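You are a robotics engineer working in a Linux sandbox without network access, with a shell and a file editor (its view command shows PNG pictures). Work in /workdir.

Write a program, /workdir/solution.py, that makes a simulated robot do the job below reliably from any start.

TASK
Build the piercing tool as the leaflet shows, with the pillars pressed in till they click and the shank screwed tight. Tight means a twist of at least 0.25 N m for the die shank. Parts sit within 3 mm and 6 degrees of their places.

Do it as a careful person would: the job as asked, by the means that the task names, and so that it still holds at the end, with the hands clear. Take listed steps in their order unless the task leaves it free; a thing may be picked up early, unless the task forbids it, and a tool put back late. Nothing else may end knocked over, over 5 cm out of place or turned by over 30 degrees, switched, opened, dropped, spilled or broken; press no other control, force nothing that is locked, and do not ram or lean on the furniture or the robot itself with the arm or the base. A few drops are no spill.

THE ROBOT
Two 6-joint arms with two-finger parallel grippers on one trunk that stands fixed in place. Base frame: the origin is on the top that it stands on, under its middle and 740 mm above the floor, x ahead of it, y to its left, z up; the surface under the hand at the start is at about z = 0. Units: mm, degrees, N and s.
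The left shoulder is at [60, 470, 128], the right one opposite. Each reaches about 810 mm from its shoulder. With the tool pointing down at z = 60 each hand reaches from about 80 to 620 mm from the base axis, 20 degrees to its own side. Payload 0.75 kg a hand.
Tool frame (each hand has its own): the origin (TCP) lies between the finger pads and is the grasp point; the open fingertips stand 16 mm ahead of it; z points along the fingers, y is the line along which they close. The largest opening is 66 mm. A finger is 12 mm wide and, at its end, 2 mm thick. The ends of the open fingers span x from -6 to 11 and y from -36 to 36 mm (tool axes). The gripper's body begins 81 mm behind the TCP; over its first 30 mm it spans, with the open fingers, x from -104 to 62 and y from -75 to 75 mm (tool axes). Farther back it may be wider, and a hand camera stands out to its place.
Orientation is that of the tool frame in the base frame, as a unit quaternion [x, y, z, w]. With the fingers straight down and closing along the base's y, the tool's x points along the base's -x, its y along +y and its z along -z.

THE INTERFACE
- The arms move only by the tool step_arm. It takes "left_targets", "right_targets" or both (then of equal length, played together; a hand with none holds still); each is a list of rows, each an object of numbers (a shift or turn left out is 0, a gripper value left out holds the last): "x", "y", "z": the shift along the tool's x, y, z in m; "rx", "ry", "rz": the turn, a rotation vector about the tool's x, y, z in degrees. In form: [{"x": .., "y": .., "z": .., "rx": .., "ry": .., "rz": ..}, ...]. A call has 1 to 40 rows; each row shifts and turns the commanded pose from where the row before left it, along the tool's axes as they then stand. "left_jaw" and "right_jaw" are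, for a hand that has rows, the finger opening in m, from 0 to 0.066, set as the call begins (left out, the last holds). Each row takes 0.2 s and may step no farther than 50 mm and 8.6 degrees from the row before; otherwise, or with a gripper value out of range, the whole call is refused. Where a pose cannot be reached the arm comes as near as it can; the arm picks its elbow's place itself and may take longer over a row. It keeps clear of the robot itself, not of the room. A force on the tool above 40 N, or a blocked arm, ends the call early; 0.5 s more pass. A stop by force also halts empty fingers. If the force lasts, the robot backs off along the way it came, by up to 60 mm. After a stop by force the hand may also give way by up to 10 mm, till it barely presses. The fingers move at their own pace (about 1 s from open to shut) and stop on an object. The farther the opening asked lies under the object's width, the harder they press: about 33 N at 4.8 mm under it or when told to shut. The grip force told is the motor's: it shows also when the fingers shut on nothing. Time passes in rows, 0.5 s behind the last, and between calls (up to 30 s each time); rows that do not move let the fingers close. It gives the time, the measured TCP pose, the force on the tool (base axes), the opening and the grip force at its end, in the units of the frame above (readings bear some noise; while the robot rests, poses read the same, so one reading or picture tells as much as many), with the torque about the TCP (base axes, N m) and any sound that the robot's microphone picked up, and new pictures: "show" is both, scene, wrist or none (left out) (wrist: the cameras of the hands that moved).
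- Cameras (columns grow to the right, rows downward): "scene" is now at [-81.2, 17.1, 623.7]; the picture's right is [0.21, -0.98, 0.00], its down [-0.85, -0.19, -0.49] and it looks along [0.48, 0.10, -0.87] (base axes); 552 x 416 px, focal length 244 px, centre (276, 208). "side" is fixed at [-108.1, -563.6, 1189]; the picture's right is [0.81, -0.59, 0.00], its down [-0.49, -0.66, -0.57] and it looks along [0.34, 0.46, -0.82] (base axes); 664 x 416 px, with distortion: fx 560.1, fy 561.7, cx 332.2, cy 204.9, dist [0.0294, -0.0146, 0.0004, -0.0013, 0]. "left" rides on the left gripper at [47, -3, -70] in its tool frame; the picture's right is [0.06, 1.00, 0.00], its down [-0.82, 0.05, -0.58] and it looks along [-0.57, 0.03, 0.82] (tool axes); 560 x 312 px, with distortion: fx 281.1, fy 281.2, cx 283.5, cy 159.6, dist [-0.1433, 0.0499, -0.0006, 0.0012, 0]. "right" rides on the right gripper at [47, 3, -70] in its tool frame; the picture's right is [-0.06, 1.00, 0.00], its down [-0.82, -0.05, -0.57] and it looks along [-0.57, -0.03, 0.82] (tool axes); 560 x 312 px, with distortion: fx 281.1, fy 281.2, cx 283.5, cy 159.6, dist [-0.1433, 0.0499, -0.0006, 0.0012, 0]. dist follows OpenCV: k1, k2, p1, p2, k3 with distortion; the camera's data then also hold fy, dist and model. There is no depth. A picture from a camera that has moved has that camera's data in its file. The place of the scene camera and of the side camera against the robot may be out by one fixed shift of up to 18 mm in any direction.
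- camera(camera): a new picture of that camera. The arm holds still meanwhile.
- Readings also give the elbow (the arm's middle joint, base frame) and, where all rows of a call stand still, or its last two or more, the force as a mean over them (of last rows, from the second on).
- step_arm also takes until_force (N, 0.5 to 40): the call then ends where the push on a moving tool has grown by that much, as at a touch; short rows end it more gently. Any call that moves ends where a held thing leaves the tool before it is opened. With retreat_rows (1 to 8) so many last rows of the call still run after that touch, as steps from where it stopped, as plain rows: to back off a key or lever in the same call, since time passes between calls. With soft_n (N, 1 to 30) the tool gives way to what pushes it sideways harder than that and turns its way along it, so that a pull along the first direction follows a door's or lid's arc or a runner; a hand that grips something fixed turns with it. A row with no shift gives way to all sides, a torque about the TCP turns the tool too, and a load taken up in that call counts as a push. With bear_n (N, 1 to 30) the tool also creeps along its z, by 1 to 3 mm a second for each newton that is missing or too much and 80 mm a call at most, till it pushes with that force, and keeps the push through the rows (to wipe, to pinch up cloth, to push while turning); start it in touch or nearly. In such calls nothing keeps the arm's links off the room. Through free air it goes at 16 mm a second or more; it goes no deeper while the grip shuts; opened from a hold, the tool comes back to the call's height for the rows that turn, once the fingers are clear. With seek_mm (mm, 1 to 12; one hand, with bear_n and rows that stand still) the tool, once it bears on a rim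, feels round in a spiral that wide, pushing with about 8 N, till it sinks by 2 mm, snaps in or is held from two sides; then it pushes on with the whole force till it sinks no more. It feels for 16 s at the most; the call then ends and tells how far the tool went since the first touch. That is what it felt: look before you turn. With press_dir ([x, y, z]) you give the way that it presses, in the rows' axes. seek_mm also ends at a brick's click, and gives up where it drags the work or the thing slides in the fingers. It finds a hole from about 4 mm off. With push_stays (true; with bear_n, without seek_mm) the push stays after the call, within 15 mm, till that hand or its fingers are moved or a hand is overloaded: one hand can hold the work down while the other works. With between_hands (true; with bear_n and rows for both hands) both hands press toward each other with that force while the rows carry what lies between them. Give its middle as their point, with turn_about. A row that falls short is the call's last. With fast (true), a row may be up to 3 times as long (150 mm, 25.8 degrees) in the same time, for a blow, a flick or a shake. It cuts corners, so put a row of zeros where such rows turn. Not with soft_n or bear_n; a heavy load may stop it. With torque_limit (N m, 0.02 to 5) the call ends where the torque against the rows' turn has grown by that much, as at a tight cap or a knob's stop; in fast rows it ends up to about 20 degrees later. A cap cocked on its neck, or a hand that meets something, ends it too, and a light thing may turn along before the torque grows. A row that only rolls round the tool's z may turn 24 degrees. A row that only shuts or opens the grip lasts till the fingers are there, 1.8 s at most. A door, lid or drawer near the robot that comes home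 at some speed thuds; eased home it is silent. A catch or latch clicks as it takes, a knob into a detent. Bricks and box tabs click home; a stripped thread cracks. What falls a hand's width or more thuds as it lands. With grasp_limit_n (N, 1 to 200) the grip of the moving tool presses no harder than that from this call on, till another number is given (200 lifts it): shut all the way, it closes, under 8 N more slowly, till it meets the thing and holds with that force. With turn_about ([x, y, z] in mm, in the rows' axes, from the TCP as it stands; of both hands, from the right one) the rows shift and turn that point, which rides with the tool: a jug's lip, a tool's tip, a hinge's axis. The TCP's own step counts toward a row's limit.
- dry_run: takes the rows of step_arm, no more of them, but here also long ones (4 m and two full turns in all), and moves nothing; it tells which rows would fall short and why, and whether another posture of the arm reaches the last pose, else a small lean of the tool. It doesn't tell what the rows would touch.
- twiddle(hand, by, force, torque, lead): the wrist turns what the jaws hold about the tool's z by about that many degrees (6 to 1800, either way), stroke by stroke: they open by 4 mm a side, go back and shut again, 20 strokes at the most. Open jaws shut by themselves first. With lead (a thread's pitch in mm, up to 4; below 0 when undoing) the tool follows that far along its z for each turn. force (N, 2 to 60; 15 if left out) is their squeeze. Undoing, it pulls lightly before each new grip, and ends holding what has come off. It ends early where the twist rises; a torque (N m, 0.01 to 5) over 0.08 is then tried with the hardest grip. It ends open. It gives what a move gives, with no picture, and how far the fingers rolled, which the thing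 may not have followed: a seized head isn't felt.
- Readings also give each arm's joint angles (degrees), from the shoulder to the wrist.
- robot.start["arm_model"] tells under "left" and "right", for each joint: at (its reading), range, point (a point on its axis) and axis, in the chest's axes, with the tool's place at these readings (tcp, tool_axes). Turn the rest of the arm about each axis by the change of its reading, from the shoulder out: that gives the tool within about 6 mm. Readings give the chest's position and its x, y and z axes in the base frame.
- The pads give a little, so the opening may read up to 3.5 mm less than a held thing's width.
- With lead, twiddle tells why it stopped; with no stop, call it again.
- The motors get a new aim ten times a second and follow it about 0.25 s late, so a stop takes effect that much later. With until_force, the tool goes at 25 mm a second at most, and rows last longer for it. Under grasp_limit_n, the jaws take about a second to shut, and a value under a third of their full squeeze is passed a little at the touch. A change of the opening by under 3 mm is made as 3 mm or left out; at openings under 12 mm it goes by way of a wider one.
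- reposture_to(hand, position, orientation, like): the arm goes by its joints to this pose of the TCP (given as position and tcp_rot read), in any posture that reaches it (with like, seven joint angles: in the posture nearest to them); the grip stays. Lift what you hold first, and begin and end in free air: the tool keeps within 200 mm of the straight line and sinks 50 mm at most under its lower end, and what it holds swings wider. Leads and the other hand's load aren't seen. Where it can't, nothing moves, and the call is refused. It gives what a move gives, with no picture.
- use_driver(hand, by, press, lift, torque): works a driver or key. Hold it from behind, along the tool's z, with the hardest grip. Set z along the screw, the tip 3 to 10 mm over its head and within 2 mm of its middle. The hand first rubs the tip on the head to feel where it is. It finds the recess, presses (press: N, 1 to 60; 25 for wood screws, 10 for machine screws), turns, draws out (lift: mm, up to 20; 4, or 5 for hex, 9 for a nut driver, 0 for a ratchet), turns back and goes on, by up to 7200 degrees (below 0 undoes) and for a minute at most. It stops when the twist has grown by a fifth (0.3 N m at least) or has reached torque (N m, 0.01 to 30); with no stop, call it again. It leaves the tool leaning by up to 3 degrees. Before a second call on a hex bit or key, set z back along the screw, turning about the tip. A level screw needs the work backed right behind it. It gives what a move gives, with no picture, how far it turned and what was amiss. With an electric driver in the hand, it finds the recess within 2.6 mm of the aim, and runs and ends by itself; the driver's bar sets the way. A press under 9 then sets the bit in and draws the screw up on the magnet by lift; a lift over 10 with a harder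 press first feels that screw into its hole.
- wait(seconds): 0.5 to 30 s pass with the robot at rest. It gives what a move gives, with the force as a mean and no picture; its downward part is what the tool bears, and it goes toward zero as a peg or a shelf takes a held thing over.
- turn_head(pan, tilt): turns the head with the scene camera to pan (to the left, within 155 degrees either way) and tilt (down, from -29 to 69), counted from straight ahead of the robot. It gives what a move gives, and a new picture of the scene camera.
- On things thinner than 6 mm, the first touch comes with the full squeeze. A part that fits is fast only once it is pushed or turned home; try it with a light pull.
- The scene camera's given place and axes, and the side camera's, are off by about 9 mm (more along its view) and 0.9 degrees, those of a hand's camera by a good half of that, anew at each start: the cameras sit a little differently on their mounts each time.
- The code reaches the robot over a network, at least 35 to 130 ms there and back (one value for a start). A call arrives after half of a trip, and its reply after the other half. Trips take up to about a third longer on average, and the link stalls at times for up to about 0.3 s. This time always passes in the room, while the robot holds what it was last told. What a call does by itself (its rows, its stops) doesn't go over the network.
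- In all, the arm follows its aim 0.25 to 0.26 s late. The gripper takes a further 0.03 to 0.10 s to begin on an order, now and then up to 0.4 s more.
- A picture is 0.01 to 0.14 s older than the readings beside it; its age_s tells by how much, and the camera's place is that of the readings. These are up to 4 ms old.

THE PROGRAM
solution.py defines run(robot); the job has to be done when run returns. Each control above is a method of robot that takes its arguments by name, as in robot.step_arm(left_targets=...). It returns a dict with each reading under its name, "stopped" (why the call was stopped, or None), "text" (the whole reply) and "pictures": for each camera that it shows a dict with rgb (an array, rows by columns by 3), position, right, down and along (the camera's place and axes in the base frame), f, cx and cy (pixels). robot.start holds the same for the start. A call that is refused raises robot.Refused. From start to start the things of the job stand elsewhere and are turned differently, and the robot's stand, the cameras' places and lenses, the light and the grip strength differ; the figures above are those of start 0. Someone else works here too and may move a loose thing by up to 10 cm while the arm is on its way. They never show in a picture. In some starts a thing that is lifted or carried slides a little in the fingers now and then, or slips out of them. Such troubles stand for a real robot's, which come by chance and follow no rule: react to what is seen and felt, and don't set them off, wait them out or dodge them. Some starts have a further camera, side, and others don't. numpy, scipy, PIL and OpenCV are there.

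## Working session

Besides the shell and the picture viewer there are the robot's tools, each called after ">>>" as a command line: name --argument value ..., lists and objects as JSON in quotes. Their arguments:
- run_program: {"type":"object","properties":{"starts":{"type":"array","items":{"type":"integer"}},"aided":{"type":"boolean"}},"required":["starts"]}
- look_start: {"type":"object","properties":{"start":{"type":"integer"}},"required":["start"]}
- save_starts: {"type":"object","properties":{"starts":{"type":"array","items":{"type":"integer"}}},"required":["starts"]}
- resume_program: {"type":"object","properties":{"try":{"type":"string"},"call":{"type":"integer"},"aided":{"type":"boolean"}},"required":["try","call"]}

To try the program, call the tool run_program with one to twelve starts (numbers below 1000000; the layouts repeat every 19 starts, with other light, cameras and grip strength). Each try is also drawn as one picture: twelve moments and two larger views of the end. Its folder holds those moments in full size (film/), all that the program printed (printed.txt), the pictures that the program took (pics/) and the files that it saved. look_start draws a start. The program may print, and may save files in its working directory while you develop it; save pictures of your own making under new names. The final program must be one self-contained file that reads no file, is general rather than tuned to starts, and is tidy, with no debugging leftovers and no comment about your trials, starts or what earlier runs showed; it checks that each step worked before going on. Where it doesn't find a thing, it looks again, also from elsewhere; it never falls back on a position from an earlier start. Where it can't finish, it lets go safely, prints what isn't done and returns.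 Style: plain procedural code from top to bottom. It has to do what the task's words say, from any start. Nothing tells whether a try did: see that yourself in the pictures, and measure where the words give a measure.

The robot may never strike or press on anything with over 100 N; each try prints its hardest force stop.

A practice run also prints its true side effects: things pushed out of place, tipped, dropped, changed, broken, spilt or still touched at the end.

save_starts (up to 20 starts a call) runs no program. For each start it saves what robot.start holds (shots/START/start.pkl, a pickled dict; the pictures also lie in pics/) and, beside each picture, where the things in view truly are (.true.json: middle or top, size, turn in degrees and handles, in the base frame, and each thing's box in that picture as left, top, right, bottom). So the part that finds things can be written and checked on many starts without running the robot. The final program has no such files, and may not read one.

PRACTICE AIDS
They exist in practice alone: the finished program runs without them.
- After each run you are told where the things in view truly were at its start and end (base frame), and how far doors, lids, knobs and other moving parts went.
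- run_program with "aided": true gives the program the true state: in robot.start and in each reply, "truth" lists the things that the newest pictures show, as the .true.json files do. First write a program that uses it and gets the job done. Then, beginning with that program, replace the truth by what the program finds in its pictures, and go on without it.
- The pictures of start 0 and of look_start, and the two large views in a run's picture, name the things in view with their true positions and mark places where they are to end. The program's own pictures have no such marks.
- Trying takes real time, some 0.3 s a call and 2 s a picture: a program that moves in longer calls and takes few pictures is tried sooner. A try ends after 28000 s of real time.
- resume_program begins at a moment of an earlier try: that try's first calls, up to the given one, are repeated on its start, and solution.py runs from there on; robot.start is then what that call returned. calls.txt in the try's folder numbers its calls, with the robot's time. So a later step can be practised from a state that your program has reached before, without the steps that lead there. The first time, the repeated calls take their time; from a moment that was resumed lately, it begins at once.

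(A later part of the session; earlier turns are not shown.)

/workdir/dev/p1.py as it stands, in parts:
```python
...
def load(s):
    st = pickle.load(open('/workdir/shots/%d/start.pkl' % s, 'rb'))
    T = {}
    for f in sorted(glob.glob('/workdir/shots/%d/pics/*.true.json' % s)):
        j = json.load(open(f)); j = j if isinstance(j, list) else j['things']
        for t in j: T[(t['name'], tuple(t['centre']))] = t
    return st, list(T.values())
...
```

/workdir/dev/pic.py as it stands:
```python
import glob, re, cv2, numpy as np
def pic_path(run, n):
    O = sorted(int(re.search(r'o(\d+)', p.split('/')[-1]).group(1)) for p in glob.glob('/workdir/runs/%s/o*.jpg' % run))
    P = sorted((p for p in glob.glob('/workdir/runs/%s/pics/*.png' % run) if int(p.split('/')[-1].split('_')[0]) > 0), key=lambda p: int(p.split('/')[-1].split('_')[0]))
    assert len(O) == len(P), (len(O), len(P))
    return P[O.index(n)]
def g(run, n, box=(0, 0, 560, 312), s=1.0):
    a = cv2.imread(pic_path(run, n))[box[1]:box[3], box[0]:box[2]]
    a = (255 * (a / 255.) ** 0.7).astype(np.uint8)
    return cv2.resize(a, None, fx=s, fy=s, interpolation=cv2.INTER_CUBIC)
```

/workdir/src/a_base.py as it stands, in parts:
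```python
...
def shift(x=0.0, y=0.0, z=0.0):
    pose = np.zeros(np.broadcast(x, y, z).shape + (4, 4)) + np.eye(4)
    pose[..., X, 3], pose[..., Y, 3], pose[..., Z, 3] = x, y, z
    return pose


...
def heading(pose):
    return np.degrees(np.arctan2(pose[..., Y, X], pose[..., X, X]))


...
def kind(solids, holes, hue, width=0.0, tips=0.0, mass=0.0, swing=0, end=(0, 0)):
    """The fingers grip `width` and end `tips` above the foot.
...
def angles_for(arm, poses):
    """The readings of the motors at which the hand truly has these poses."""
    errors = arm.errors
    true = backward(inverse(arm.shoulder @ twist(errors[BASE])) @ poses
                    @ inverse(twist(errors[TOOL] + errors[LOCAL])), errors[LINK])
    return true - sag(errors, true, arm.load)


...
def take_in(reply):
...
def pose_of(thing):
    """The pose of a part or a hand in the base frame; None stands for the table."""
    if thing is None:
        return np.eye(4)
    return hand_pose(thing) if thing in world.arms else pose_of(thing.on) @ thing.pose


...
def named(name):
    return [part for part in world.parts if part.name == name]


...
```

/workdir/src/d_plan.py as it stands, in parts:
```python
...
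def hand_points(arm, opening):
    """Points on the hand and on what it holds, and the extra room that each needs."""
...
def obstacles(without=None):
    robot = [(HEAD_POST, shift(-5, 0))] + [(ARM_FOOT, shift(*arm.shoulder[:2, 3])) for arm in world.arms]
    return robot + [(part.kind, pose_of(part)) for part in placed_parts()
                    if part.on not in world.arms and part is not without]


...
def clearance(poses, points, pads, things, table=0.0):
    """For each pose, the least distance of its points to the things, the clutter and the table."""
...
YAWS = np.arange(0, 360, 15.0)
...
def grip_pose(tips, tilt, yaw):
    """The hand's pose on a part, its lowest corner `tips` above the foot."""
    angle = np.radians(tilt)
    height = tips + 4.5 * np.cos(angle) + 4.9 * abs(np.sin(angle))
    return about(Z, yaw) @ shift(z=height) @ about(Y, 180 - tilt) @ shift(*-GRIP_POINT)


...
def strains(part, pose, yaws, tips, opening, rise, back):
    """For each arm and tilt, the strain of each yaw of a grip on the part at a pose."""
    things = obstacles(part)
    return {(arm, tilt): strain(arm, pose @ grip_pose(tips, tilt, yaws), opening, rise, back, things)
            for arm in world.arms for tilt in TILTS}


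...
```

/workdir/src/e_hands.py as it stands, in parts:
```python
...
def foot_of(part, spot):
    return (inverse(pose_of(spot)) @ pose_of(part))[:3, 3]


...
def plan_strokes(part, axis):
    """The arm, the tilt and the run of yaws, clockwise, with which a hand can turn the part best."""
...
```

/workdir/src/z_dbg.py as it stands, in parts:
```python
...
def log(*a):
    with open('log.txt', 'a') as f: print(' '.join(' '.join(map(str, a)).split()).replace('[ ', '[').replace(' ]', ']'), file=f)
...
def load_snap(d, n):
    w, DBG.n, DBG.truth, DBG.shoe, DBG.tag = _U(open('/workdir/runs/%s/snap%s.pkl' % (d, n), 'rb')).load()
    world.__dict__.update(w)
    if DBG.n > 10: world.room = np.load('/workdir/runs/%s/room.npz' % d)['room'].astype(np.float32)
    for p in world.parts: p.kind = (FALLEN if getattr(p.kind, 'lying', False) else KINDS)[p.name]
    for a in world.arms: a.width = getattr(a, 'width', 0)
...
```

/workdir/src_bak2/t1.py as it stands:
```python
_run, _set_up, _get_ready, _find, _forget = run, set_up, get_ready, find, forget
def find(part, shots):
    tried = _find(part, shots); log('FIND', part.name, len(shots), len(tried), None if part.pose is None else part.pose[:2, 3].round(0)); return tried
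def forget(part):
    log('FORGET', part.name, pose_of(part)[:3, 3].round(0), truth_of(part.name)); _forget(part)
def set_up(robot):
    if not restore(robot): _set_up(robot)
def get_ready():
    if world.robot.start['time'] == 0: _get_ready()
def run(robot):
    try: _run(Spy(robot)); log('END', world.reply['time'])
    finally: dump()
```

```bash
cd /workdir; cat src/b_see.py; cat src/z_dbg.py src/t1.py src/t5.py
```

```text
# ---------------------------------------------------------------- edges in pictures

def camera_pose(picture):
    pose = shift(*picture['position'])
    axes = np.array([picture['right'], picture['down'], picture['along']]).T
    pose[:3, :3] = Rotation.from_matrix(axes).as_matrix()
    return pose


def make_view(picture):
    image = cv2.GaussianBlur(picture['rgb'].astype(np.float32), (0, 0), 0.6) + 12
    return Record(image=image, free=np.ones(image.shape[:2], np.uint8), ridges=None,
                  focus=np.array([picture['f'], picture.get('fy', picture['f'])]),
                  centre=np.array([picture['cx'], picture['cy']]),
                  lens=np.array(picture.get('dist', np.zeros(5))))


def project(view, points):
    """Pixels of points that are given in the camera's axes."""
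    depth = np.maximum(points[..., Z], 5)
    x, y = points[..., X] / depth, points[..., Y] / depth
    k1, k2, p1, p2, _ = view.lens
    r = np.minimum(x * x + y * y, 3)
    bend = 1 + r * (k1 + k2 * r)
    return np.stack([x * bend + 2 * p1 * x * y + p2 * (r + 2 * x * x),
                     y * bend + 2 * p2 * x * y + p1 * (r + 2 * y * y)], -1) * view.focus + view.centre


def sample(image, pixels):
    pixels = pixels.astype(np.float32)
    return cv2.remap(image, pixels[..., 0], pixels[..., 1], cv2.INTER_LINEAR,
                     borderMode=cv2.BORDER_REPLICATE)


def in_sight(view, pixels):
    size = np.array(view.free.shape[::-1])
    at = np.clip(pixels, 0, size - 1).round().astype(int)
    return ((pixels > 3) & (pixels < size - 4)).all(-1) & (view.free[at[..., 1], at[..., 0]] > 0)


def ring(x, y, radius, z, count=24):
    """Points of an edge, each with its direction."""
    angle = (np.arange(count) + 0.5) * 2 * np.pi / count
    cos, sin, none = np.cos(angle), np.sin(angle), np.zeros(count)
    return np.c_[x + radius * cos, y + radius * sin, z + none, -sin, cos, none]


def line(a, b):
    a, way = np.array(a, float), np.subtract(b, a)
    count = int(np.clip(2 * np.sqrt(length(way)), 4, 22))
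    steps = (np.arange(count)[:, None] + 0.5) / count
    return np.c_[a + steps * way, np.tile(way / length(way), (count, 1))]


def edges_of(shape, eye):
    """The edges of a part, and its outline as seen from `eye`."""
    eye = carry(inverse(shape.frame), [eye])[0]
    edges = [ring(*hole) for hole in shape.holes]
    for solid in shape.solids:
        if solid.round:
            top, foot = solid.high - solid.top_bevel, solid.low + solid.foot_bevel
            edges += [ring(0, 0, solid.radius, top), ring(0, 0, solid.radius, foot)]
            if solid.top_bevel:
                edges.append(ring(0, 0, solid.radius - solid.top_bevel, solid.high))
            spread = np.arccos(min(1, solid.radius / length(eye[:2])))
            for side in BOTH:
                angle = np.arctan2(eye[Y], eye[X]) + side * spread
                x, y = solid.radius * np.cos(angle), solid.radius * np.sin(angle)
                edges.append(line((x, y, foot), (x, y, top)))
        else:
            (x, y), corner = solid.half, solid.corner
            for z in (solid.low, solid.high):
                for side in BOTH:
                    edges += [line((corner - x, side * y, z), (x - corner, side * y, z)),
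                              line((side * x, corner - y, z), (side * x, y - corner, z))]
    edges = np.vstack(edges)
    return np.c_[carry(shape.frame, edges[:, :3]), edges[:, 3:] @ shape.frame[:3, :3].T]


def hidden_by(shape, points, eye, grow):
    """Whether the part lies between the eye and each point (both in its axes)."""
    rays = (eye - points) @ shape.frame[:3, :3]
    points = (points - shape.frame[:3, 3]) @ shape.frame[:3, :3]
    rays[abs(rays) < 1e-9] = 1e-9
    hidden = np.zeros(len(points), bool)
    for solid in shape.solids:
        if solid.round:
            bounds = [(Z, solid.low + 0.8 * solid.foot_bevel, solid.high - 0.8 * solid.top_bevel)]
        else:
            bounds = [(Z, solid.low, solid.high)] + [(a, -solid.half[a], solid.half[a]) for a in (X, Y)]
        enter, leave = 0.0, 1.0
        for axis, low, high in bounds:
            ends = (np.array([[low - grow], [high + grow]]) - points[:, axis]) / rays[:, axis]
            enter, leave = np.maximum(enter, ends.min(0)), np.minimum(leave, ends.max(0))
        hit = enter < leave
        if solid.round:
            at, way = points[:, :2], rays[:, :2]
            nearest = np.clip(-(at * way).sum(1) / (way * way).sum(1), enter, leave)
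            hit &= length(at + nearest[:, None] * way) < solid.radius + grow
        hidden |= hit
    return hidden


def visible_edges(view, shape, pose, others):
    """Edge points that the camera sees. Poses are in the camera's axes."""
    eye = inverse(pose)[:3, 3]
    edges = edges_of(shape, eye)
    edges = edges[~hidden_by(shape, edges[:, :3], eye, -0.25)]
    points = carry(pose, edges[:, :3])
    seen = (points[:, Z] > 20) & in_sight(view, project(view, points))
    for other, other_pose in others:
        if seen.any():
            into = inverse(other_pose)
            seen[seen] = ~hidden_by(other, carry(into, points[seen]), into[:3, 3], -0.1)
    return edges[seen]


def in_picture(view, edges, pose):
    """Pixels and normals of edge points, and how a twist of the pose moves them."""
    points = edges[:, :3]
    nudges = ([points, points + 0.01 * edges[:, 3:]] + [points + 0.01 * axis for axis in np.eye(3)]
              + [points + np.radians(0.01) * np.cross(axis, points) for axis in np.eye(3)])
    pixels = project(view, carry(pose, np.array(nudges)))
    moves = (pixels[1:] - pixels[0]) / 0.01
    normals = moves[0][:, ::-1] * [1, -1] / (length(moves[0])[:, None] + 1e-9)
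    return pixels[0], normals, moves[1:]


def contrast(change):
    """The strength of a change in colour; a change of hue counts more than one of light."""
    grey = change.mean(-1)
    return np.sqrt(grey ** 2 + 6 * np.square(change - grey[..., None]).mean(-1))


def nearest_edges(view, pixels, normals, blur):
    """How far along each normal the picture has an edge, and how clear it is."""
    reach = np.ceil(2.5 * blur) + 1
    steps = np.arange(-reach, reach + 0.1, 0.5)
    colours = sample(view.image, pixels[:, None] + steps[:, None] * normals[:, None])
    middle = len(steps) // 2
    light = colours[:, middle - 4:middle + 5].mean(1)[:, None]
    ridge = contrast((colours[:, 2:] - colours[:, :-2]) / light)
    before, here, after, steps = ridge[:, :-2], ridge[:, 1:-1], ridge[:, 2:], steps[2:-2]
    score = ((here >= after) & (here > before)) * np.minimum(here, 0.12)
    score = score * np.exp(-0.5 * (steps / (1.3 * blur)) ** 2)
    best = np.arange(len(pixels)), score.argmax(1)
    bend = np.minimum(before[best] - 2 * here[best] + after[best], -1e-9)
    offsets = steps[best[1]] + 0.25 * np.clip((before[best] - after[best]) / bend, -1, 1)
    return offsets, (score[best] > 0) * np.clip((here[best] - 0.012) / 0.06, 0, 1)


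def ridges_of(view):
    """Maps of edge strength, one for each of eight directions."""
    if view.ridges is None:
        light = np.log(view.image)
        across, down = (cv2.Sobel(light, cv2.CV_32F, *order) / 8 for order in ((1, 0), (0, 1)))
        maps = [contrast(across * np.float32(np.cos(a)) + down * np.float32(np.sin(a)))
                for a in np.arange(8) * np.pi / 8]
        view.ridges = np.array([cv2.GaussianBlur(np.minimum(m, 0.07) / 0.07 * view.free, (0, 0), 1.0)
                                for m in maps])
    return view.ridges


def rough_fit(view, edges, pose, doubt):
    """The best of a narrowing cloud of twists drawn from the covariance `doubt`."""
    pixels, normals, moves = in_picture(view, edges, pose)
    ridges = ridges_of(view)
    way = np.round(np.arctan2(normals[:, 1], normals[:, 0]) * 8 / np.pi).astype(int) % 8
    root = np.linalg.cholesky(doubt)
    cloud = np.zeros((1, 6))
    for spread, count in ((1.3, 2400), (0.35, 40), (0.12, 30), (0.04, 20)):
        cloud = np.repeat(cloud, count, 0)
        cloud += spread * world.random.standard_normal(cloud.shape)
        at = pixels + np.tensordot(cloud @ root.T, moves, 1)
        at = np.clip(at, 0, np.array(view.free.shape[::-1]) - 1).round().astype(int)
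        score = ridges[way, at[..., 1], at[..., 0]].mean(1) - 0.003 * np.square(cloud).sum(1)
        cloud = cloud[np.argsort(-score)[:20]]
    return root @ cloud[0]


def fine_fit(view, edges, pose, doubt, step, blurs):
    """Pulls the edges onto the picture's: the twist, its covariance and the share that fit."""
    prior = np.linalg.inv(doubt)
    for blur in blurs:
        pixels, normals, moves = in_picture(view, edges, pose @ twist(step))
        offsets, clear = nearest_edges(view, pixels, normals, blur)
        slope = (moves * normals).sum(-1).T
        change = np.zeros(6)
        for _ in range(4):
            miss = offsets - slope @ change
            weight = clear / (1 + (miss / (0.6 * blur)) ** 2) ** 2 / (0.9 * blur) ** 2
            known = slope.T @ (weight[:, None] * slope) + prior
            change = np.linalg.solve(known, slope.T @ (weight * offsets) - prior @ step)
        step = step + change
    return step, np.linalg.inv(known), float(np.mean(clear * (abs(miss) < 0.9)))


def fit_part(view, shape, pose, doubt, others):
    """Finds a part near its expected pose in the camera's axes; None if too little shows."""
    edges = visible_edges(view, shape, pose, others)
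    if len(edges) < 16:
        return None
    moves = in_picture(view, edges, pose)[2]
    spread = np.sqrt(np.einsum('inp,ij,jnp->', moves, doubt, moves) / len(edges) / 2)
    step, blurs = np.zeros(6), (2, 1.5, 1, 1)
    if spread > 1.5:
        step = rough_fit(view, edges, pose, doubt)
        step = fine_fit(view, edges, pose, doubt, step, (3, 2, 1.5) if spread > 6 else (1.5,))[0]
        edges, blurs = visible_edges(view, shape, pose @ twist(step), others), (1.5, 1, 1)
        if len(edges) < 16:
            return None
    step, after, share = fine_fit(view, edges, pose, doubt, step, blurs)
    return Record(step=step, after=after, share=share, count=len(edges), spread=spread,
                  surprise=np.sqrt(step @ np.linalg.solve(doubt, step)))


# ---------------------------------------------------------------- the hand cameras

# Corners of a finger, from its inner face: tip, far edge and outer edge.
TIP_NEAR, TIP_FAR, TIP_OUTER = (8.4, 0, 14.8), (-1.4, 0, 14.8), (8.4, 2.3, 14.8)
FAR_EDGE, OUTER_EDGE = (-14.25, 3.55, -21.2), (14.8, 15.2, -16.2)
MISSES = 3
FIT_NOISE = np.diag(np.square([0.12, 0.12, 0.2, 0.12, 0.12, 0.06]))


def on_finger(points, side, opening):
    return (np.array(points, float) + [0, opening / 2, 0]) * [1, side, 1]


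def find_fingers(arm, picture):
    """Finds the camera's true place on the hand from the fingers' dark outline."""
    view = make_view(picture)
    outline = ((TIP_NEAR, TIP_FAR), (TIP_FAR, FAR_EDGE), (OUTER_EDGE, TIP_OUTER))
    edges = np.vstack([line(*on_finger(ends, side, arm.opening)[::-side])
                       for side in BOTH for ends in outline])
    pose = inverse(arm.camera)
    normals = in_picture(view, edges, pose)[1]
    trials = np.mgrid[-12:12.1, -12:12.1, -24:24.1:1.5].reshape(3, -1).T
    pixels = project(view, carry(pose, edges[:, :3]) + trials[:, None])
    light = cv2.GaussianBlur(np.log(view.image.mean(2)), (0, 0), 2)
    rise = sample(light, pixels + 1.5 * normals) - sample(light, pixels - 1.5 * normals)
    pose = shift(*trials[np.clip(rise, -0.1, 0.5).mean(1).argmax()]) @ pose
    doubt = np.diag(np.square([5, 5, 5, 0.3, 0.3, 0.3]))
    return inverse(pose @ twist(fine_fit(view, edges, pose, doubt, np.zeros(6), (3, 2, 1.5, 1, 1))[0]))


def hand_view(arm, picture):
    """A hand camera's view, with the fingers masked out."""
    view = make_view(picture)
    outline = [(-23, 6, -45), FAR_EDGE, TIP_FAR, TIP_NEAR, TIP_OUTER, OUTER_EDGE,
               (14.8, 45, -16.2), (14.8, 110, -16.2), (-70, 160, -45), (-70, 6, -65)]
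    for side in BOTH:
        pixels = project(view, carry(inverse(arm.camera), on_finger(outline, side, arm.opening)))
        cv2.fillPoly(view.free, [pixels.round().astype(np.int32)], 0)
    view.free = cv2.erode(view.free, np.ones((5, 5), np.uint8))
    return view


def support(view, shape, pose, others):
    """The share of a part's edges that show at all, and are not better put down to the others."""
    taken = np.zeros_like(view.free)
    for other, other_pose in others:
        edges = visible_edges(view, other, other_pose, [])
        ends = project(view, carry(other_pose, edges[:, None, :3] + [[-1.5], [1.5]] * edges[:, None, 3:]))
        cv2.polylines(taken, list(ends.round().astype(np.int32)), False, 1, 3)
    pixels, normals, _ = in_picture(view, visible_edges(view, shape, pose, others), pose)
    offsets, clear = nearest_edges(view, pixels, normals, 1)
    columns, rows = pixels.round().astype(int).T
    return np.minimum(np.minimum(4 * clear, 1) * np.exp(-0.8 * offsets ** 2), 1 - 0.6 * taken[rows, columns]).mean()


def slipped_fit(view, part, pose, doubt, others):
    """A fit of the held part that allows for a slip, if it is plainly better than the one without."""
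    for slide in (3, 0.3):
        wide = fit_part(view, part.kind, pose, doubt + slip_spread(part, 7, slide), others)
        if wide is None or wide.step[Z] < 1:
            break
    if is_good(wide) and part.fit is not None and wide.share > part.fit.share:
        gain = np.subtract(*(support(view, part.kind, pose @ twist(fit.step), others) for fit in (wide, part.fit)))
        if gain > 0.03 and gain + wide.share - part.fit.share > 0.2:
            wide.slide = slide
            return wide
    return None


def match(arm, view, parts):
    """Matches those of the parts that should be in view, and notes for each how well it fits."""
    hand_slope = None
    for part in sorted(parts, key=lambda p: (p is arm.held, -p.kind.radius)):
        into = inverse(hand_pose(arm) @ arm.camera)
        pose, part.fit = into @ pose_of(part), None
        if len(visible_edges(view, part.kind, pose, [])) < 16:
            continue
        hand_slope = slope_of(arm) if hand_slope is None else hand_slope
        others = [(other.kind, into @ pose_of(other)) for other in placed_parts() if other is not part]
        slope = slope_of(part) - adjoint(inverse(arm.camera @ pose)) @ hand_slope
        doubt = slope @ world.doubt @ slope.T + FIT_NOISE
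        part.fit = fit_part(view, part.kind, pose, doubt, others)
        wide = part is arm.held and slipped_fit(view, part, pose, doubt, others)
        if wide:
            may_have_slipped(part, 7, wide.slide)
            part.fit, doubt = wide, doubt + slip_spread(part, 7, wide.slide)
        if is_good(part.fit):
            learn(slope, doubt, part.fit.step, part.fit.after)


def study(arm, view):
    forget_local_error(arm)
    match(arm, view, placed_parts())
    for part in placed_parts():
        if is_good(part.fit):
            part.misses = 0
        elif part.fit is not None and length(pose_of(part)[:3, 3] - hand_pose(arm)[:3, 3]) < 250:
            part.misses += part.fit.share < 0.3


def is_good(fit):
    return fit is not None and fit.share > 0.42 and fit.surprise < 6


def look(arm):
    send(arm, [arm.aim], show='wrist')
    view = hand_view(arm, world.reply['pictures'][arm.name])
    study(arm, view)
    return view



# ================================================================ development only
import pickle, time
np.set_printoptions(suppress=True, precision=2, linewidth=200)
NAMES = {'die shoe':'shoe','die block':'block','stripper bridge':'bridge','punch plate':'plate','dowel pin':'dowel','die button':'button','die spring':'spring','pillar bush':'bush','piercing punch':'punch','die shank':'shank','guide pillar':'pillar'}
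def truth_poses(truth):
    out = [(NAMES[t['name']], shift(*t['centre'][:2], t['foot_top_z'][0]) @ about(Z, t['yaw'])) for t in truth]
    d = [t for t in truth if t['name'] == 'dowel pin']
    T = shift(*np.mean([t['centre'][:2] for t in d], 0), 0) @ about(Z, d[0]['yaw'] + 90)
    return out + [('rack', T), ('pillar', T @ shift(48, -23, 6))]
def from_truth(truth, noise=0.0, doubt=2.0):
    rng = np.random.default_rng(1)
    for name, T in truth_poses(truth):
        part = [p for p in world.parts if p.name == name and (p.pose is None or p.on is not None)][0]
        T = T @ twist(noise * rng.standard_normal(6) * [1, 1, 0, 0, 0, 1])
        if name in ('dowel', 'pillar'): put(part, None, T, [doubt, doubt, 0.2, 1, 1, 0.1])
        else: put(part, None, T, [doubt, doubt, 0.05, 0.03, 0.03, 0.1 if part.kind.round else doubt])
def overlay(arm, view, zoom=2):
    im = cv2.resize((255 * (np.clip(view.image[:, :, ::-1] - 12, 0, 255) / 255.) ** 0.7).astype(np.uint8), None, fx=zoom, fy=zoom, interpolation=cv2.INTER_CUBIC)
    m = cv2.resize(view.free, None, fx=zoom, fy=zoom, interpolation=cv2.INTER_NEAREST)
    cv2.drawContours(im, cv2.findContours(m, cv2.RETR_LIST, cv2.CHAIN_APPROX_NONE)[0], -1, (120, 60, 0), 1)
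    into = inverse(hand_pose(arm) @ arm.camera)
    P = [(p, into @ pose_of(p)) for p in placed_parts()]
    for p, T in P:
        e = visible_edges(view, p.kind, T, [(o.kind, U) for o, U in P if o is not p])
        if not len(e): continue
        u = project(view, carry(T, e[:, :3]))
        for q in u: cv2.circle(im, tuple((((q + .5) * zoom - .5) * 8).round().astype(int)), 8, (0, 0, 255) if is_good(p.fit) else (255, 0, 255), -1, cv2.LINE_AA, 3)
        if p.fit is not None: cv2.putText(im, '%.2f' % p.fit.share, tuple((u.max(0) * zoom).astype(int)), 0, 0.4, (255, 255, 0))
    return im
def fits():
    return ' '.join('%s:%.2f/%.1f/%.1f' % (p.name, p.fit.share, p.fit.spread, p.fit.surprise) for p in placed_parts() if p.fit is not None)

DBG = Record(log=[], n=0, truth=None)
def log(*a):
    with open('log.txt', 'a') as f: print(' '.join(' '.join(map(str, a)).split()).replace('[ ', '[').replace(' ]', ']'), file=f)
def see_truth(r):
    if r.get('truth'): DBG.truth = r['truth']
    for t in r.get('truth') or []:
        if t['name'] == 'die shoe':
            T = shift(*t['centre'][:2]) @ about(Z, t['yaw'])
            if getattr(DBG, 'shoe', None) is not None and length(T[:2, 3] - DBG.shoe[:2, 3]) > 1.5: log('SHOE MOVED', T[:2, 3] - DBG.shoe[:2, 3])
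            DBG.shoe = T
class Spy:
    def __init__(self, robot): self.robot = robot; self.start = robot.start; self.Refused = robot.Refused; see_truth(robot.start); pickle.dump(robot.start, open('start.pkl', 'wb'))
    def __getattr__(self, name):
        def call(**kw):
            r = getattr(self.robot, name)(**kw); DBG.n += 1
            if r['time'] > 2900: log('TIME CAP'); raise RuntimeError('time cap')
            see_truth(r)
            extra = {k: v for k, v in r.items() if not any(k.startswith(p) for p in ('left_', 'right_', 'chest', 'head pan', 'left joints', 'right joints')) and k not in ('time', 'text', 'pictures', 'truth', 'stops so far') and not k.startswith('stopped in') and v}
            if extra: log('   !', DBG.n, name, extra)
            DBG.log.append(dict(n=DBG.n, call=name, kw=kw, r={k: v for k, v in r.items() if k != 'pictures'}))
            return r
        return call
class _P(pickle.Pickler):
    def persistent_id(self, o): return 'R' if o is Record else None
class _U(pickle.Unpickler):
    def persistent_load(self, o): return Record
def snapshot(tag=''):
    log('SNAP', DBG.n, tag); DBG.tag = tag
    if world.room is not None and getattr(DBG, 'room', None) is not world.room: DBG.room = world.room; np.savez_compressed('room.npz', room=world.room.astype(np.float16))
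    with open('snap%d.pkl' % DBG.n, 'wb') as f: _P(f).dump(({k: v for k, v in world.__dict__.items() if k not in ('robot', 'reply', 'room', 'failures')}, DBG.n, DBG.truth, getattr(DBG, 'shoe', None), tag))
def load_snap(d, n):
    w, DBG.n, DBG.truth, DBG.shoe, DBG.tag = _U(open('/workdir/runs/%s/snap%s.pkl' % (d, n), 'rb')).load()
    world.__dict__.update(w)
    if DBG.n > 10: world.room = np.load('/workdir/runs/%s/room.npz' % d)['room'].astype(np.float32)
    for p in world.parts: p.kind = (FALLEN if getattr(p.kind, 'lying', False) else KINDS)[p.name]
    for a in world.arms: a.width = getattr(a, 'width', 0)
def restore(robot):
    if robot.start['time'] == 0: return False
    for line in open('/workdir/dev/resume.txt'):
        d, n = line.split()
        t = [float(l.split()[1]) for l in open('/workdir/runs/%s/calls.txt' % d) if l.split()[0] == n][0]
        if abs(t - robot.start['time']) < 0.11: break
    else: raise RuntimeError('no snapshot')
    load_snap(d, n); world.robot = robot; world.failures = (Trouble, robot.Refused); take_in(robot.start)
    return True
def on_shoe(part): return inverse(pose_of(world.shoe)) @ pose_of(part)
def true_on_shoe(part):
    """true foot place on the shoe (x, y, z), tilt, yaw of the nearest thing of that name"""
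    c = carry(pose_of(part), [(0, 0, part.kind.height / 2)])[0]
    T = [t for t in DBG.truth or [] if NAMES.get(t['name']) == part.name]
    if not T or getattr(DBG, 'shoe', None) is None or not is_known(world.shoe): return '?'
    t = min(T, key=lambda t: length(np.array(t['centre']) - c))
    if length(np.array(t['centre']) - c) > 25: return '?'
    S = inverse(DBG.shoe); e = carry(inverse(pose_of(world.shoe)), [c])[0]
    return 'err %s z %.0f tilt %.0f/%.1f' % ((e - carry(S, [t['centre']])[0]).round(1), t['foot_top_z'][0], t['tilt'], lean(pose_of(part))) + ('' if part.kind.round else ' yaw %.1f/%.1f' % ((t['yaw'] - heading(DBG.shoe) + 90) % 180 - 90, (heading(on_shoe(part)) + 90) % 180 - 90))
_drive = drive
def drive(arm, path, jaw=None, rest=1, push=None, shake=0.0, **options):
    a0 = arm.angles; done = _drive(arm, path, jaw, rest, push, shake, **options)
    T = hand_pose(arm); R = about(Z, arm.angles[0])[:3, :3]; miss = (T[:3, 3] - hand_pose(arm, path[-1])[:3, 3]) @ R
    DBG.log[-1].update(arm=arm.name, q0=a0, goal=path[-1], path=np.array(path), q=arm.angles, aim=arm.aim, push=push, load=arm.load, held=arm.held and arm.held.name)
    more = ''
    if arm.held and is_known(world.shoe) and length(on_shoe(arm.held)[:2, 3]) < 72: more = 'foot %s %s' % (on_shoe(arm.held)[:3, 3].round(1), true_on_shoe(arm.held))
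    log('  ', DBG.n, arm.name[0], 'n%d' % len(path), '' if more else T[:3, 3].round(0), 'miss', miss.round(1), 'F', (arm.force @ R).round(0), 'Mz %.2f' % arm.torque[Z] if getattr(DBG, 'tag', '') == 'screw' else '', 'w', arm.opening, '' if push is None else 'push %.1f' % push, more)
    return done
_study = study
def study(arm, view):
    b = hand_pose(arm); _study(arm, view)
    log('  ', DBG.n, 'LOOK', arm.name[0], between(b, hand_pose(arm)).round(1), true_on_shoe(arm.held) if arm.held else '', fits())
    im = overlay(arm, view, 1.5); cv2.putText(im, '%d %s' % (DBG.n, getattr(DBG, 'tag', '')), (5, 455), 0, 0.7, (0, 255, 255), 2)
    cv2.imwrite('o%04d.jpg' % DBG.n, im)
def truth_of(name):
    return [(t['centre'], t['foot_top_z'], t['tilt'], t['yaw']) for t in DBG.truth or [] if NAMES.get(t['name']) == name]
def dump(): pickle.dump(DBG.log, open('log.pkl', 'wb'))
_run, _set_up, _get_ready, _find, _forget = run, set_up, get_ready, find, forget
_candidates = candidates
def candidates(part, shots, near=None):
    c = _candidates(part, shots, near)
    if part.last_seen is not None: log('CAND', part.name, len(shots), len(c), [('L' if o.shape.lying else 'U', o.place[:2].tolist(), round(float(o.score), 2)) for o in c[:5]], truth_of(part.name))
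    return c
def find(part, shots, near=None):
    _find(part, shots, near); log('FIND', part.name, len(shots), None if part.pose is None else (part.kind.lying, part.pose[:2, 3].round(0), heading(part.pose).round()))
def forget(part):
    log('FORGET', part.name, pose_of(part)[:3, 3].round(0), truth_of(part.name)); _forget(part)
def set_up(robot):
    if not restore(robot): _set_up(robot)
def get_ready():
    if world.robot.start['time'] == 0: _get_ready()
def run(robot):
    try: _run(Spy(robot)); log('END', world.reply['time'])
    finally: dump()

def drop_test(name):
    task = [t for t in STEPS if t.name == name][0]
    part = min(named(name), key=lambda p: min(w[0] for w in ways_to_take(p, pose_of(p), way_out(task, p)).values()))
    taking = ways_to_take(part, pose_of(part), way_out(task, part))
    arm, tilt = min(taking, key=lambda w: taking[w][0] + w[1] / 10)
    log('==== drop', name)
    pick(arm, part, grip_pose(part.kind.tips, tilt, taking[arm, tilt][1])); lift(arm, way_out(task, part))
    rng = np.random.default_rng(int(abs(world.shoe.pose[0, 3]) * 10) + len(name))
    places = free_places(part)
    for _ in range(200):
        slant = 25 if name in ('dowel', 'pillar', 'punch') else 62
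        goal = places[rng.integers(min(4, len(places)))] @ shift(z=45) @ about(Z, rng.uniform(0, 360)) @ about(Y, slant) @ about(Z, rng.uniform(0, 360)) @ inverse(part.pose)
        if can_stand(arm, goal) and abs(angles_for(arm, goal)[3]) < 70: break
    travel(arm, goal); relax(arm, 66, 6); forget(part); back_off(arm, 60)
    for attempt in range(4):
        try:
            snapshot(name); take_stock()
            fallen = [p for p in named(name) if p.kind.lying]
            if not fallen: break
            stand_up(fallen[0])
        except world.failures as trouble:
            log('TROUBLE', trouble)
            for a in world.arms: free_hand(a, task)
            if 'nowhere' in str(trouble): break
    log('RESULT', name, [None if p.pose is None else pose_of(p)[:3, 3].round() for p in named(name)], truth_of(name))
    for p in missing_parts(): put(p, None, shift(900, 900), np.ones(6))
def _run(robot):
    set_up(robot); get_ready(); search()
    for name in ('dowel', 'button', 'pillar', 'spring', 'bush', 'punch', 'shank'):
        try: drop_test(name)
        except world.failures as trouble:
            log('TROUBLE outer', trouble)
            for a in world.arms: free_hand(a, STEPS[0])
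```

```bash
cd /workdir; cat dev/ev.sh dev/lg.sh dev/s7.py dev/mont.py dev/sum.py; ls runs | tail -30; dev/ev.sh 025_start108 0 2000 2>&1 | tail -40
```

```text
#!/bin/bash
# events of a run, with call numbers
python - "$@" <<'PY'
import sys, re
run = sys.argv[1]; a = int(sys.argv[2]) if len(sys.argv) > 2 else 0; b = int(sys.argv[3]) if len(sys.argv) > 3 else 9999; n = 0; last = ''
for l in open('/workdir/runs/%s/log.txt' % run):
    w = l.split()
    if w[0].isdigit(): n = int(w[0]); continue
    if not a <= n <= b or n < 38: continue
    if w[0] in ('====', 'TROUBLE', 'RESULT', 'CAND', 'FAILED', 'FORGET', 'FIND', 'DOUBT', 'seat', 'pressed', 'SHOE'):
        l = re.sub(r'array|np.float64|[(),\']', '', l.strip()); l = re.sub(r'\.0\b|\.(?=[ \]])', '', l); l = re.sub(r'(\.\d\d)\d+', r'\1', l)
        if w[0] == 'CAND': l = ' '.join(l.split()[:16])
        if l != last: print(n, l[:150])
        last = l
PY
#!/bin/bash
# lg.sh RUN from to [width] [grep -v pattern]
python - "$@" <<'PY'
import sys, re
run, a, b = sys.argv[1], int(sys.argv[2]), int(sys.argv[3]); W = int(sys.argv[4]) if len(sys.argv) > 4 else 170; skip = sys.argv[5] if len(sys.argv) > 5 else None
n = 0
for l in open('/workdir/runs/%s/log.txt' % run):
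    w = l.split()
    if w[0].isdigit(): n = int(w[0])
    elif w[0] in ('!', 'SNAP'): n = int(w[1])
    if a <= n <= b and not (skip and re.search(skip, l)): print(re.sub(r'(\d)\.(?=[ \]])', r'\1', l.rstrip())[:W])
PY
"""offline re-search from a snapshot: shots(run, snap, calls)"""
import sys, json, glob, pickle, time
exec(''.join(open('/workdir/src/%s.py' % f).read() for f in 'a_base b_see c_move d_plan d_find e_hands f_job z_dbg'.split()))
exec(open('/workdir/dev/pic.py').read())
def picture(f):
    j = json.load(open(f[:-4] + '.json')); j['rgb'] = cv2.imread(f)[:, :, ::-1].copy(); return j
def shots_of(run, snap, last):
    load_snap(run, snap); L = pickle.load(open('/workdir/runs/%s/log.pkl' % run, 'rb')); out = []
    for e in L:
        if snap < e['n'] <= last and e['kw'].get('show'):
            take_in(e['r']); f = pic_path(run, e['n']); arm = world.arms['right' in f.split('/')[-1]]
            view = hand_view(arm, picture(f)); _study(arm, view); out.append(Record(arm=arm, view=view, angles=arm.angles, n=e['n'])); DBG.truth = e['r'].get('truth')
    return out
def show(part, shots, name):
    ims = []
    for s in shots:
        recall(s); match(s.arm, s.view, [part]); ims.append(overlay(s.arm, s.view, 1.25))
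    while len(ims) % 2: ims.append(0 * ims[0])
    cv2.imwrite('/workdir/v/%s.png' % name, np.vstack([np.hstack(ims[i:i + 2]) for i in range(0, len(ims), 2)]))
import sys, cv2, numpy as np, glob
# usage: mont.py RUN out cols crop(x0,y0,x1,y1|all) n...
run, out, cols, crop = sys.argv[1:5]; cols = int(cols)
ims = []
for n in sys.argv[5:]:
    im = cv2.imread('/workdir/runs/%s/o%04d.jpg' % (run, int(n)))
    if crop != 'all':
        x0, y0, x1, y1 = map(int, crop.split(',')); im = im[y0:y1, x0:x1].copy()
        s = 1400 / cols / im.shape[1]; im = cv2.resize(im, None, fx=s, fy=s, interpolation=cv2.INTER_CUBIC)
        cv2.putText(im, n, (5, 20), 0, 0.7, (0, 255, 255), 2)
    ims.append(im)
while len(ims) % cols: ims.append(0 * ims[0])
cv2.imwrite('/workdir/v/%s.png' % out, np.vstack([np.hstack(ims[i:i + cols]) for i in range(0, len(ims), cols)]))
import sys, glob, re
for d in sorted(glob.glob('/workdir/runs/%s*' % sys.argv[1])):
    out = []; L = open(d + '/log.txt').read().split('\n'); n = 0; last = 0
    for l in L:
        w = l.split()
        if not w: continue
        if w[0].isdigit(): n = int(w[0])
        if w[0] == '====':
            if out and n - last > 60: out.append('<%d>' % (n - last))
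            out.append(w[1][:3] + ('>' if 'relay' in w else '') + ('@%d' % n if len(sys.argv) > 2 else '')); last = n
        elif w[0] == 'TROUBLE': out.append('[%d %s]' % (n, ' '.join(w[2:]).replace('does not', 'not').replace(' where it was', '').replace(' to its place', '')[:26]))
        elif w[0] == 'FORGET': out.append('F:' + w[1][:3])
        elif w[0] == 'DOUBT': out.append('D:' + w[1][:3])
        elif w[0] == 'pressed': out.append('P' if 'snap' in l else 'p')
        elif w[0] == 'SHOE': out.append('SHOE')
        elif w[0] == '!' and 'left the tool' in l: out.append('LEFT%s' % w[1])
        elif w[0] == '!' and 'force' in l and "'stopped'" in l: out.append('FORCE%s' % w[1])
        elif w[0] == '!' and 'thud' in l: out.append('THUD%s' % w[1])
    print(d.split('start')[1], ' '.join(out))
021_start99
022_start103
022_start96
023_start107
023_start108
023_start109
023_start110
023_start111
023_start112
023_start113
023_start114
023_start115
023_start116
023_start117
023_start118
024_start102
024_start96
025_start107
025_start108
025_start109
025_start110
025_start111
025_start112
025_start113
025_start114
025_start115
025_start116
025_start117
025_start118
sol020.py
202 seat button [-0.11 -0.27 25.3] err [0.4 -0.3 0.2] z 24 tilt 6/2.6
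202 ==== button right 0 0.8 relay t 440.2
222 ==== button left 0 2.2 t 486.5
263 seat button [0.09 -0.37 24.18] err [0.1 -0.5 0.1] z 24 tilt 0/1.3
263 ==== bridge left 0 2.4 t 565.4
292 seat bridge [0.63 -0.27 40.55] err [0.7 -0.4 -0.2] z 40 tilt 0/0.9 yaw 0/-0
292 ==== pillar right 8 0.7 t 624.5
320 seat pillar [0.03 -0.05 5.54] ?
332 pressed [snap]
336 seat pillar [-0.13 -0.06 4.24] ?
336 ==== pillar right 0 0.2 relay t 723.9
358 ==== pillar left 0 0.6 t 766.1
387 seat pillar [0.01 0.07 5.92] err [0.8 -0.3 0.9] z 5 tilt 0/0.2
397 pressed [snap]
401 seat pillar [0.08 0.06 4.4] err [0.8 -0.5 0.4] z 4 tilt 0/0.1
401 ==== spring left 0 0.9 t 863
441 seat spring [-0.17 -0.02 24.24] err [0.3 -0.2 0.2] z 24 tilt 0/0.9
441 ==== spring left 0 0.4 relay t 943.2
453 FORGET spring [322 377 66] [[320 370 20] [0 40] 0 24 [426 102 44] [24 64] 0 -55]
453 TROUBLE the spring is not where it was
461 CAND spring 3 6 [U [312 372] 0.88 U [327 375] 0.88 U [330 372] 0.87
467 CAND spring 4 7 [U [303 369] 0.9 U [309 378] 0.89 U [312 390] 0.89
467 FIND spring 4 False [324 375] -0
467 ==== spring left 16 4.7 t 1003.2
502 seat spring [-0.19 0.2 24.07] err [0.3 0.4 0.1] z 24 tilt 0/1.1
502 ==== bush left 0 0.9 t 1076
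530 seat bush [0.02 0.17 64.54] err [0.7 -0.2 0] z 64 tilt 0/0.6
530 ==== bush right 8 1.2 t 1132.6
563 seat bush [-0.18 0.13 64.45] err [0.5 -0 -0] z 64 tilt 0/0.5
563 ==== plate left 8 2.8 t 1195.9
602 seat plate [-0.28 0.13 75.84] err [0.1 -0 0.8] z 68 tilt 5/4.5 yaw 0/-0
619 pressed []
623 seat plate [0.01 0.37 69.14] err [0.3 -0.7 0.1] z 69 tilt 0/0.4 yaw 0/-0.1
623 ==== punch right 24 3.4 t 1325.9
656 seat punch [-0.02 0.05 50.93] err [-0 -0.6 0.2] z 51 tilt 0/0.8
656 ==== punch left 24 3.9 t 1394.5
694 seat punch [0.01 0.03 50.91] err [0.9 -0.5 0.2] z 51 tilt 0/0.4
694 ==== shank left 8 2.5 t 1474
720 seat shank [0.15 0.31 95.59] err [0.7 -0.3 0.8] z 95 tilt 0/0.3
720 TROUBLE the left hand has no free way
```

```bash
cd /workdir; cat > dev/s8.py <<'E'
exec(open('/workdir/dev/s7.py').read())
run='025_start108'
load_snap(run,720)
L = pickle.load(open('/workdir/runs/%s/log.pkl' % run, 'rb'))
take_in([e for e in L if e['n']==720][0]['r'])
part=named('shank')[0]; plate=named('plate')[0]
seat=20
print(pose_of(part)[:3,3], heading(pose_of(plate)))
arm, tilt, start, end = plan_strokes(part, pose_of(plate) @ shift(z=seat))
print(arm.name, tilt, start, end)
tips=part.kind.tips
grip = pose_of(plate) @ grip_pose(foot_of(part, plate)[Z] + tips, tilt, start)
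for gap in (45,14,-40.5):
    g=grip @ shift(z=tips-42-gap)
    print(gap, angles_for(arm,g), clearance(g[None],*hand_points(arm,66),obstacles()))
table = strains(part, pose_of(plate) @ shift(z=seat), YAWS, part.kind.tips, part.kind.width + 10, 16, 0)
for (a,t),c in table.items(): print(a.name,t,c.round(1))
E
python dev/s8.py; dev/lg.sh 025_start108 715 900 | head -30
```

```text
[413.39  44.47  95.75] -105.70149014103112
left 0 180.0 -60.0
45 [ -49.17   63.74    0.2    -3.28  117.05 -123.5 ] [49.06]
14 [ -49.21   61.17   10.67   -3.25  109.15 -123.45] [23.81]
-40.5 [ -49.26   55.8    31.37   -3.22   93.83 -123.36] [10.12]
left 0 [1.2 1.3 1.3 1.4 1.4 1.6 1.6 1.6 1.5 1.5 1.5 1.6 1.7 1.8 2.  inf inf 2.3 2.  1.8 1.5 1.4 1.3 1.3]
left 8 [0.6 0.5 0.4 0.3 0.3 0.4 0.6 0.6 0.6 0.9 2.1 4.9 inf inf inf inf inf inf inf inf 5.9 2.6 1.1 0.7]
left 16 [0.7 0.5 0.4 0.3 0.3 0.5 0.6 0.7 0.7 0.8 3.  inf inf inf inf inf inf inf inf inf inf 5.  1.1 0.8]
left 24 [0.9 0.7 0.5 0.4 0.3 0.5 0.7 0.8 0.9 1.  4.2 inf inf inf inf inf inf inf inf inf inf inf 1.2 1. ]
left 32 [1.2 1.  0.7 0.4 0.3 0.6 0.9 1.1 1.1 1.2 5.7 inf inf inf inf inf inf inf inf inf inf inf 1.4 1.3]
right 0 [inf inf inf inf inf inf inf inf inf inf inf inf inf inf inf inf inf inf inf inf inf inf inf inf]
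right 8 [inf inf inf inf inf inf inf inf inf inf inf inf inf inf inf inf inf inf inf inf inf inf inf inf]
right 16 [inf inf inf inf inf inf inf inf inf inf inf inf inf inf inf inf inf inf inf inf inf inf inf inf]
right 24 [inf inf inf inf inf inf inf inf 2.9 0.5 0.4 0.3 0.4 1.  inf inf inf inf inf inf inf inf inf inf]
right 32 [inf inf inf inf inf inf inf 4.2 0.8 0.6 0.4 0.3 0.4 0.6 0.9 inf inf inf inf inf inf inf inf inf]
716 l n8 [413 48 170] miss [1.2 -0.5 3.2] F [0 -1 -1] w 54.5
717 l n15 [357 49 163] miss [-0.6 -1.4 0.1] F [5 0 1] w 66.0
718 LOOK l [-0.3 -0 0.2 -0 -0 -0.1] shoe:1.00/1.1/0.5 rack:1.00/0.6/0.9 plate:0.99/0.5/1.3 block:1.00/0.3/0.4 bridge:0.97/0.3/0.4 shank:0.73/2.8/1.0 bush:0.89/0.4/0.4 bus
719 l n23 [419 101 161] miss [-0.8 1.6 -1.7] F [-0 -0 -0] w 66.0
720 LOOK l [-0.1 0.2 -0.1 0 -0 0] shoe:0.99/1.1/0.2 rack:0.96/0.4/1.3 plate:0.72/0.8/1.4 shank:0.80/0.9/1.2 bush:0.76/0.6/0.7 bush:0.69/0.3/0.1 punch:0.86/0.4/0.2 pillar:
seat shank [0.15 0.31 95.59] err [0.7 -0.3 0.8] z 95 tilt 0/0.3
SNAP 720 shank
SNAP 720 screw
TROUBLE the left hand has no free way
SNAP 720 shank
SNAP 720 screw
TROUBLE the left hand has no free way
SNAP 720 shank
SNAP 720 screw
TROUBLE the left hand has no free way
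SNAP 720 shank
SNAP 720 screw
TROUBLE the left hand has no free way
SNAP 720 shank
SNAP 720 screw
TROUBLE the left hand has no free way
SNAP 720 shank
SNAP 720 screw
TROUBLE the left hand has no free way
SNAP 720 shank
SNAP 720 screw
TROUBLE the left hand has no free way
721 l n20 [320 430 261] miss [0.1 0.3 1.1] F [2 -0 1] Mz -0.04 w 66.0
END 1535.6
```

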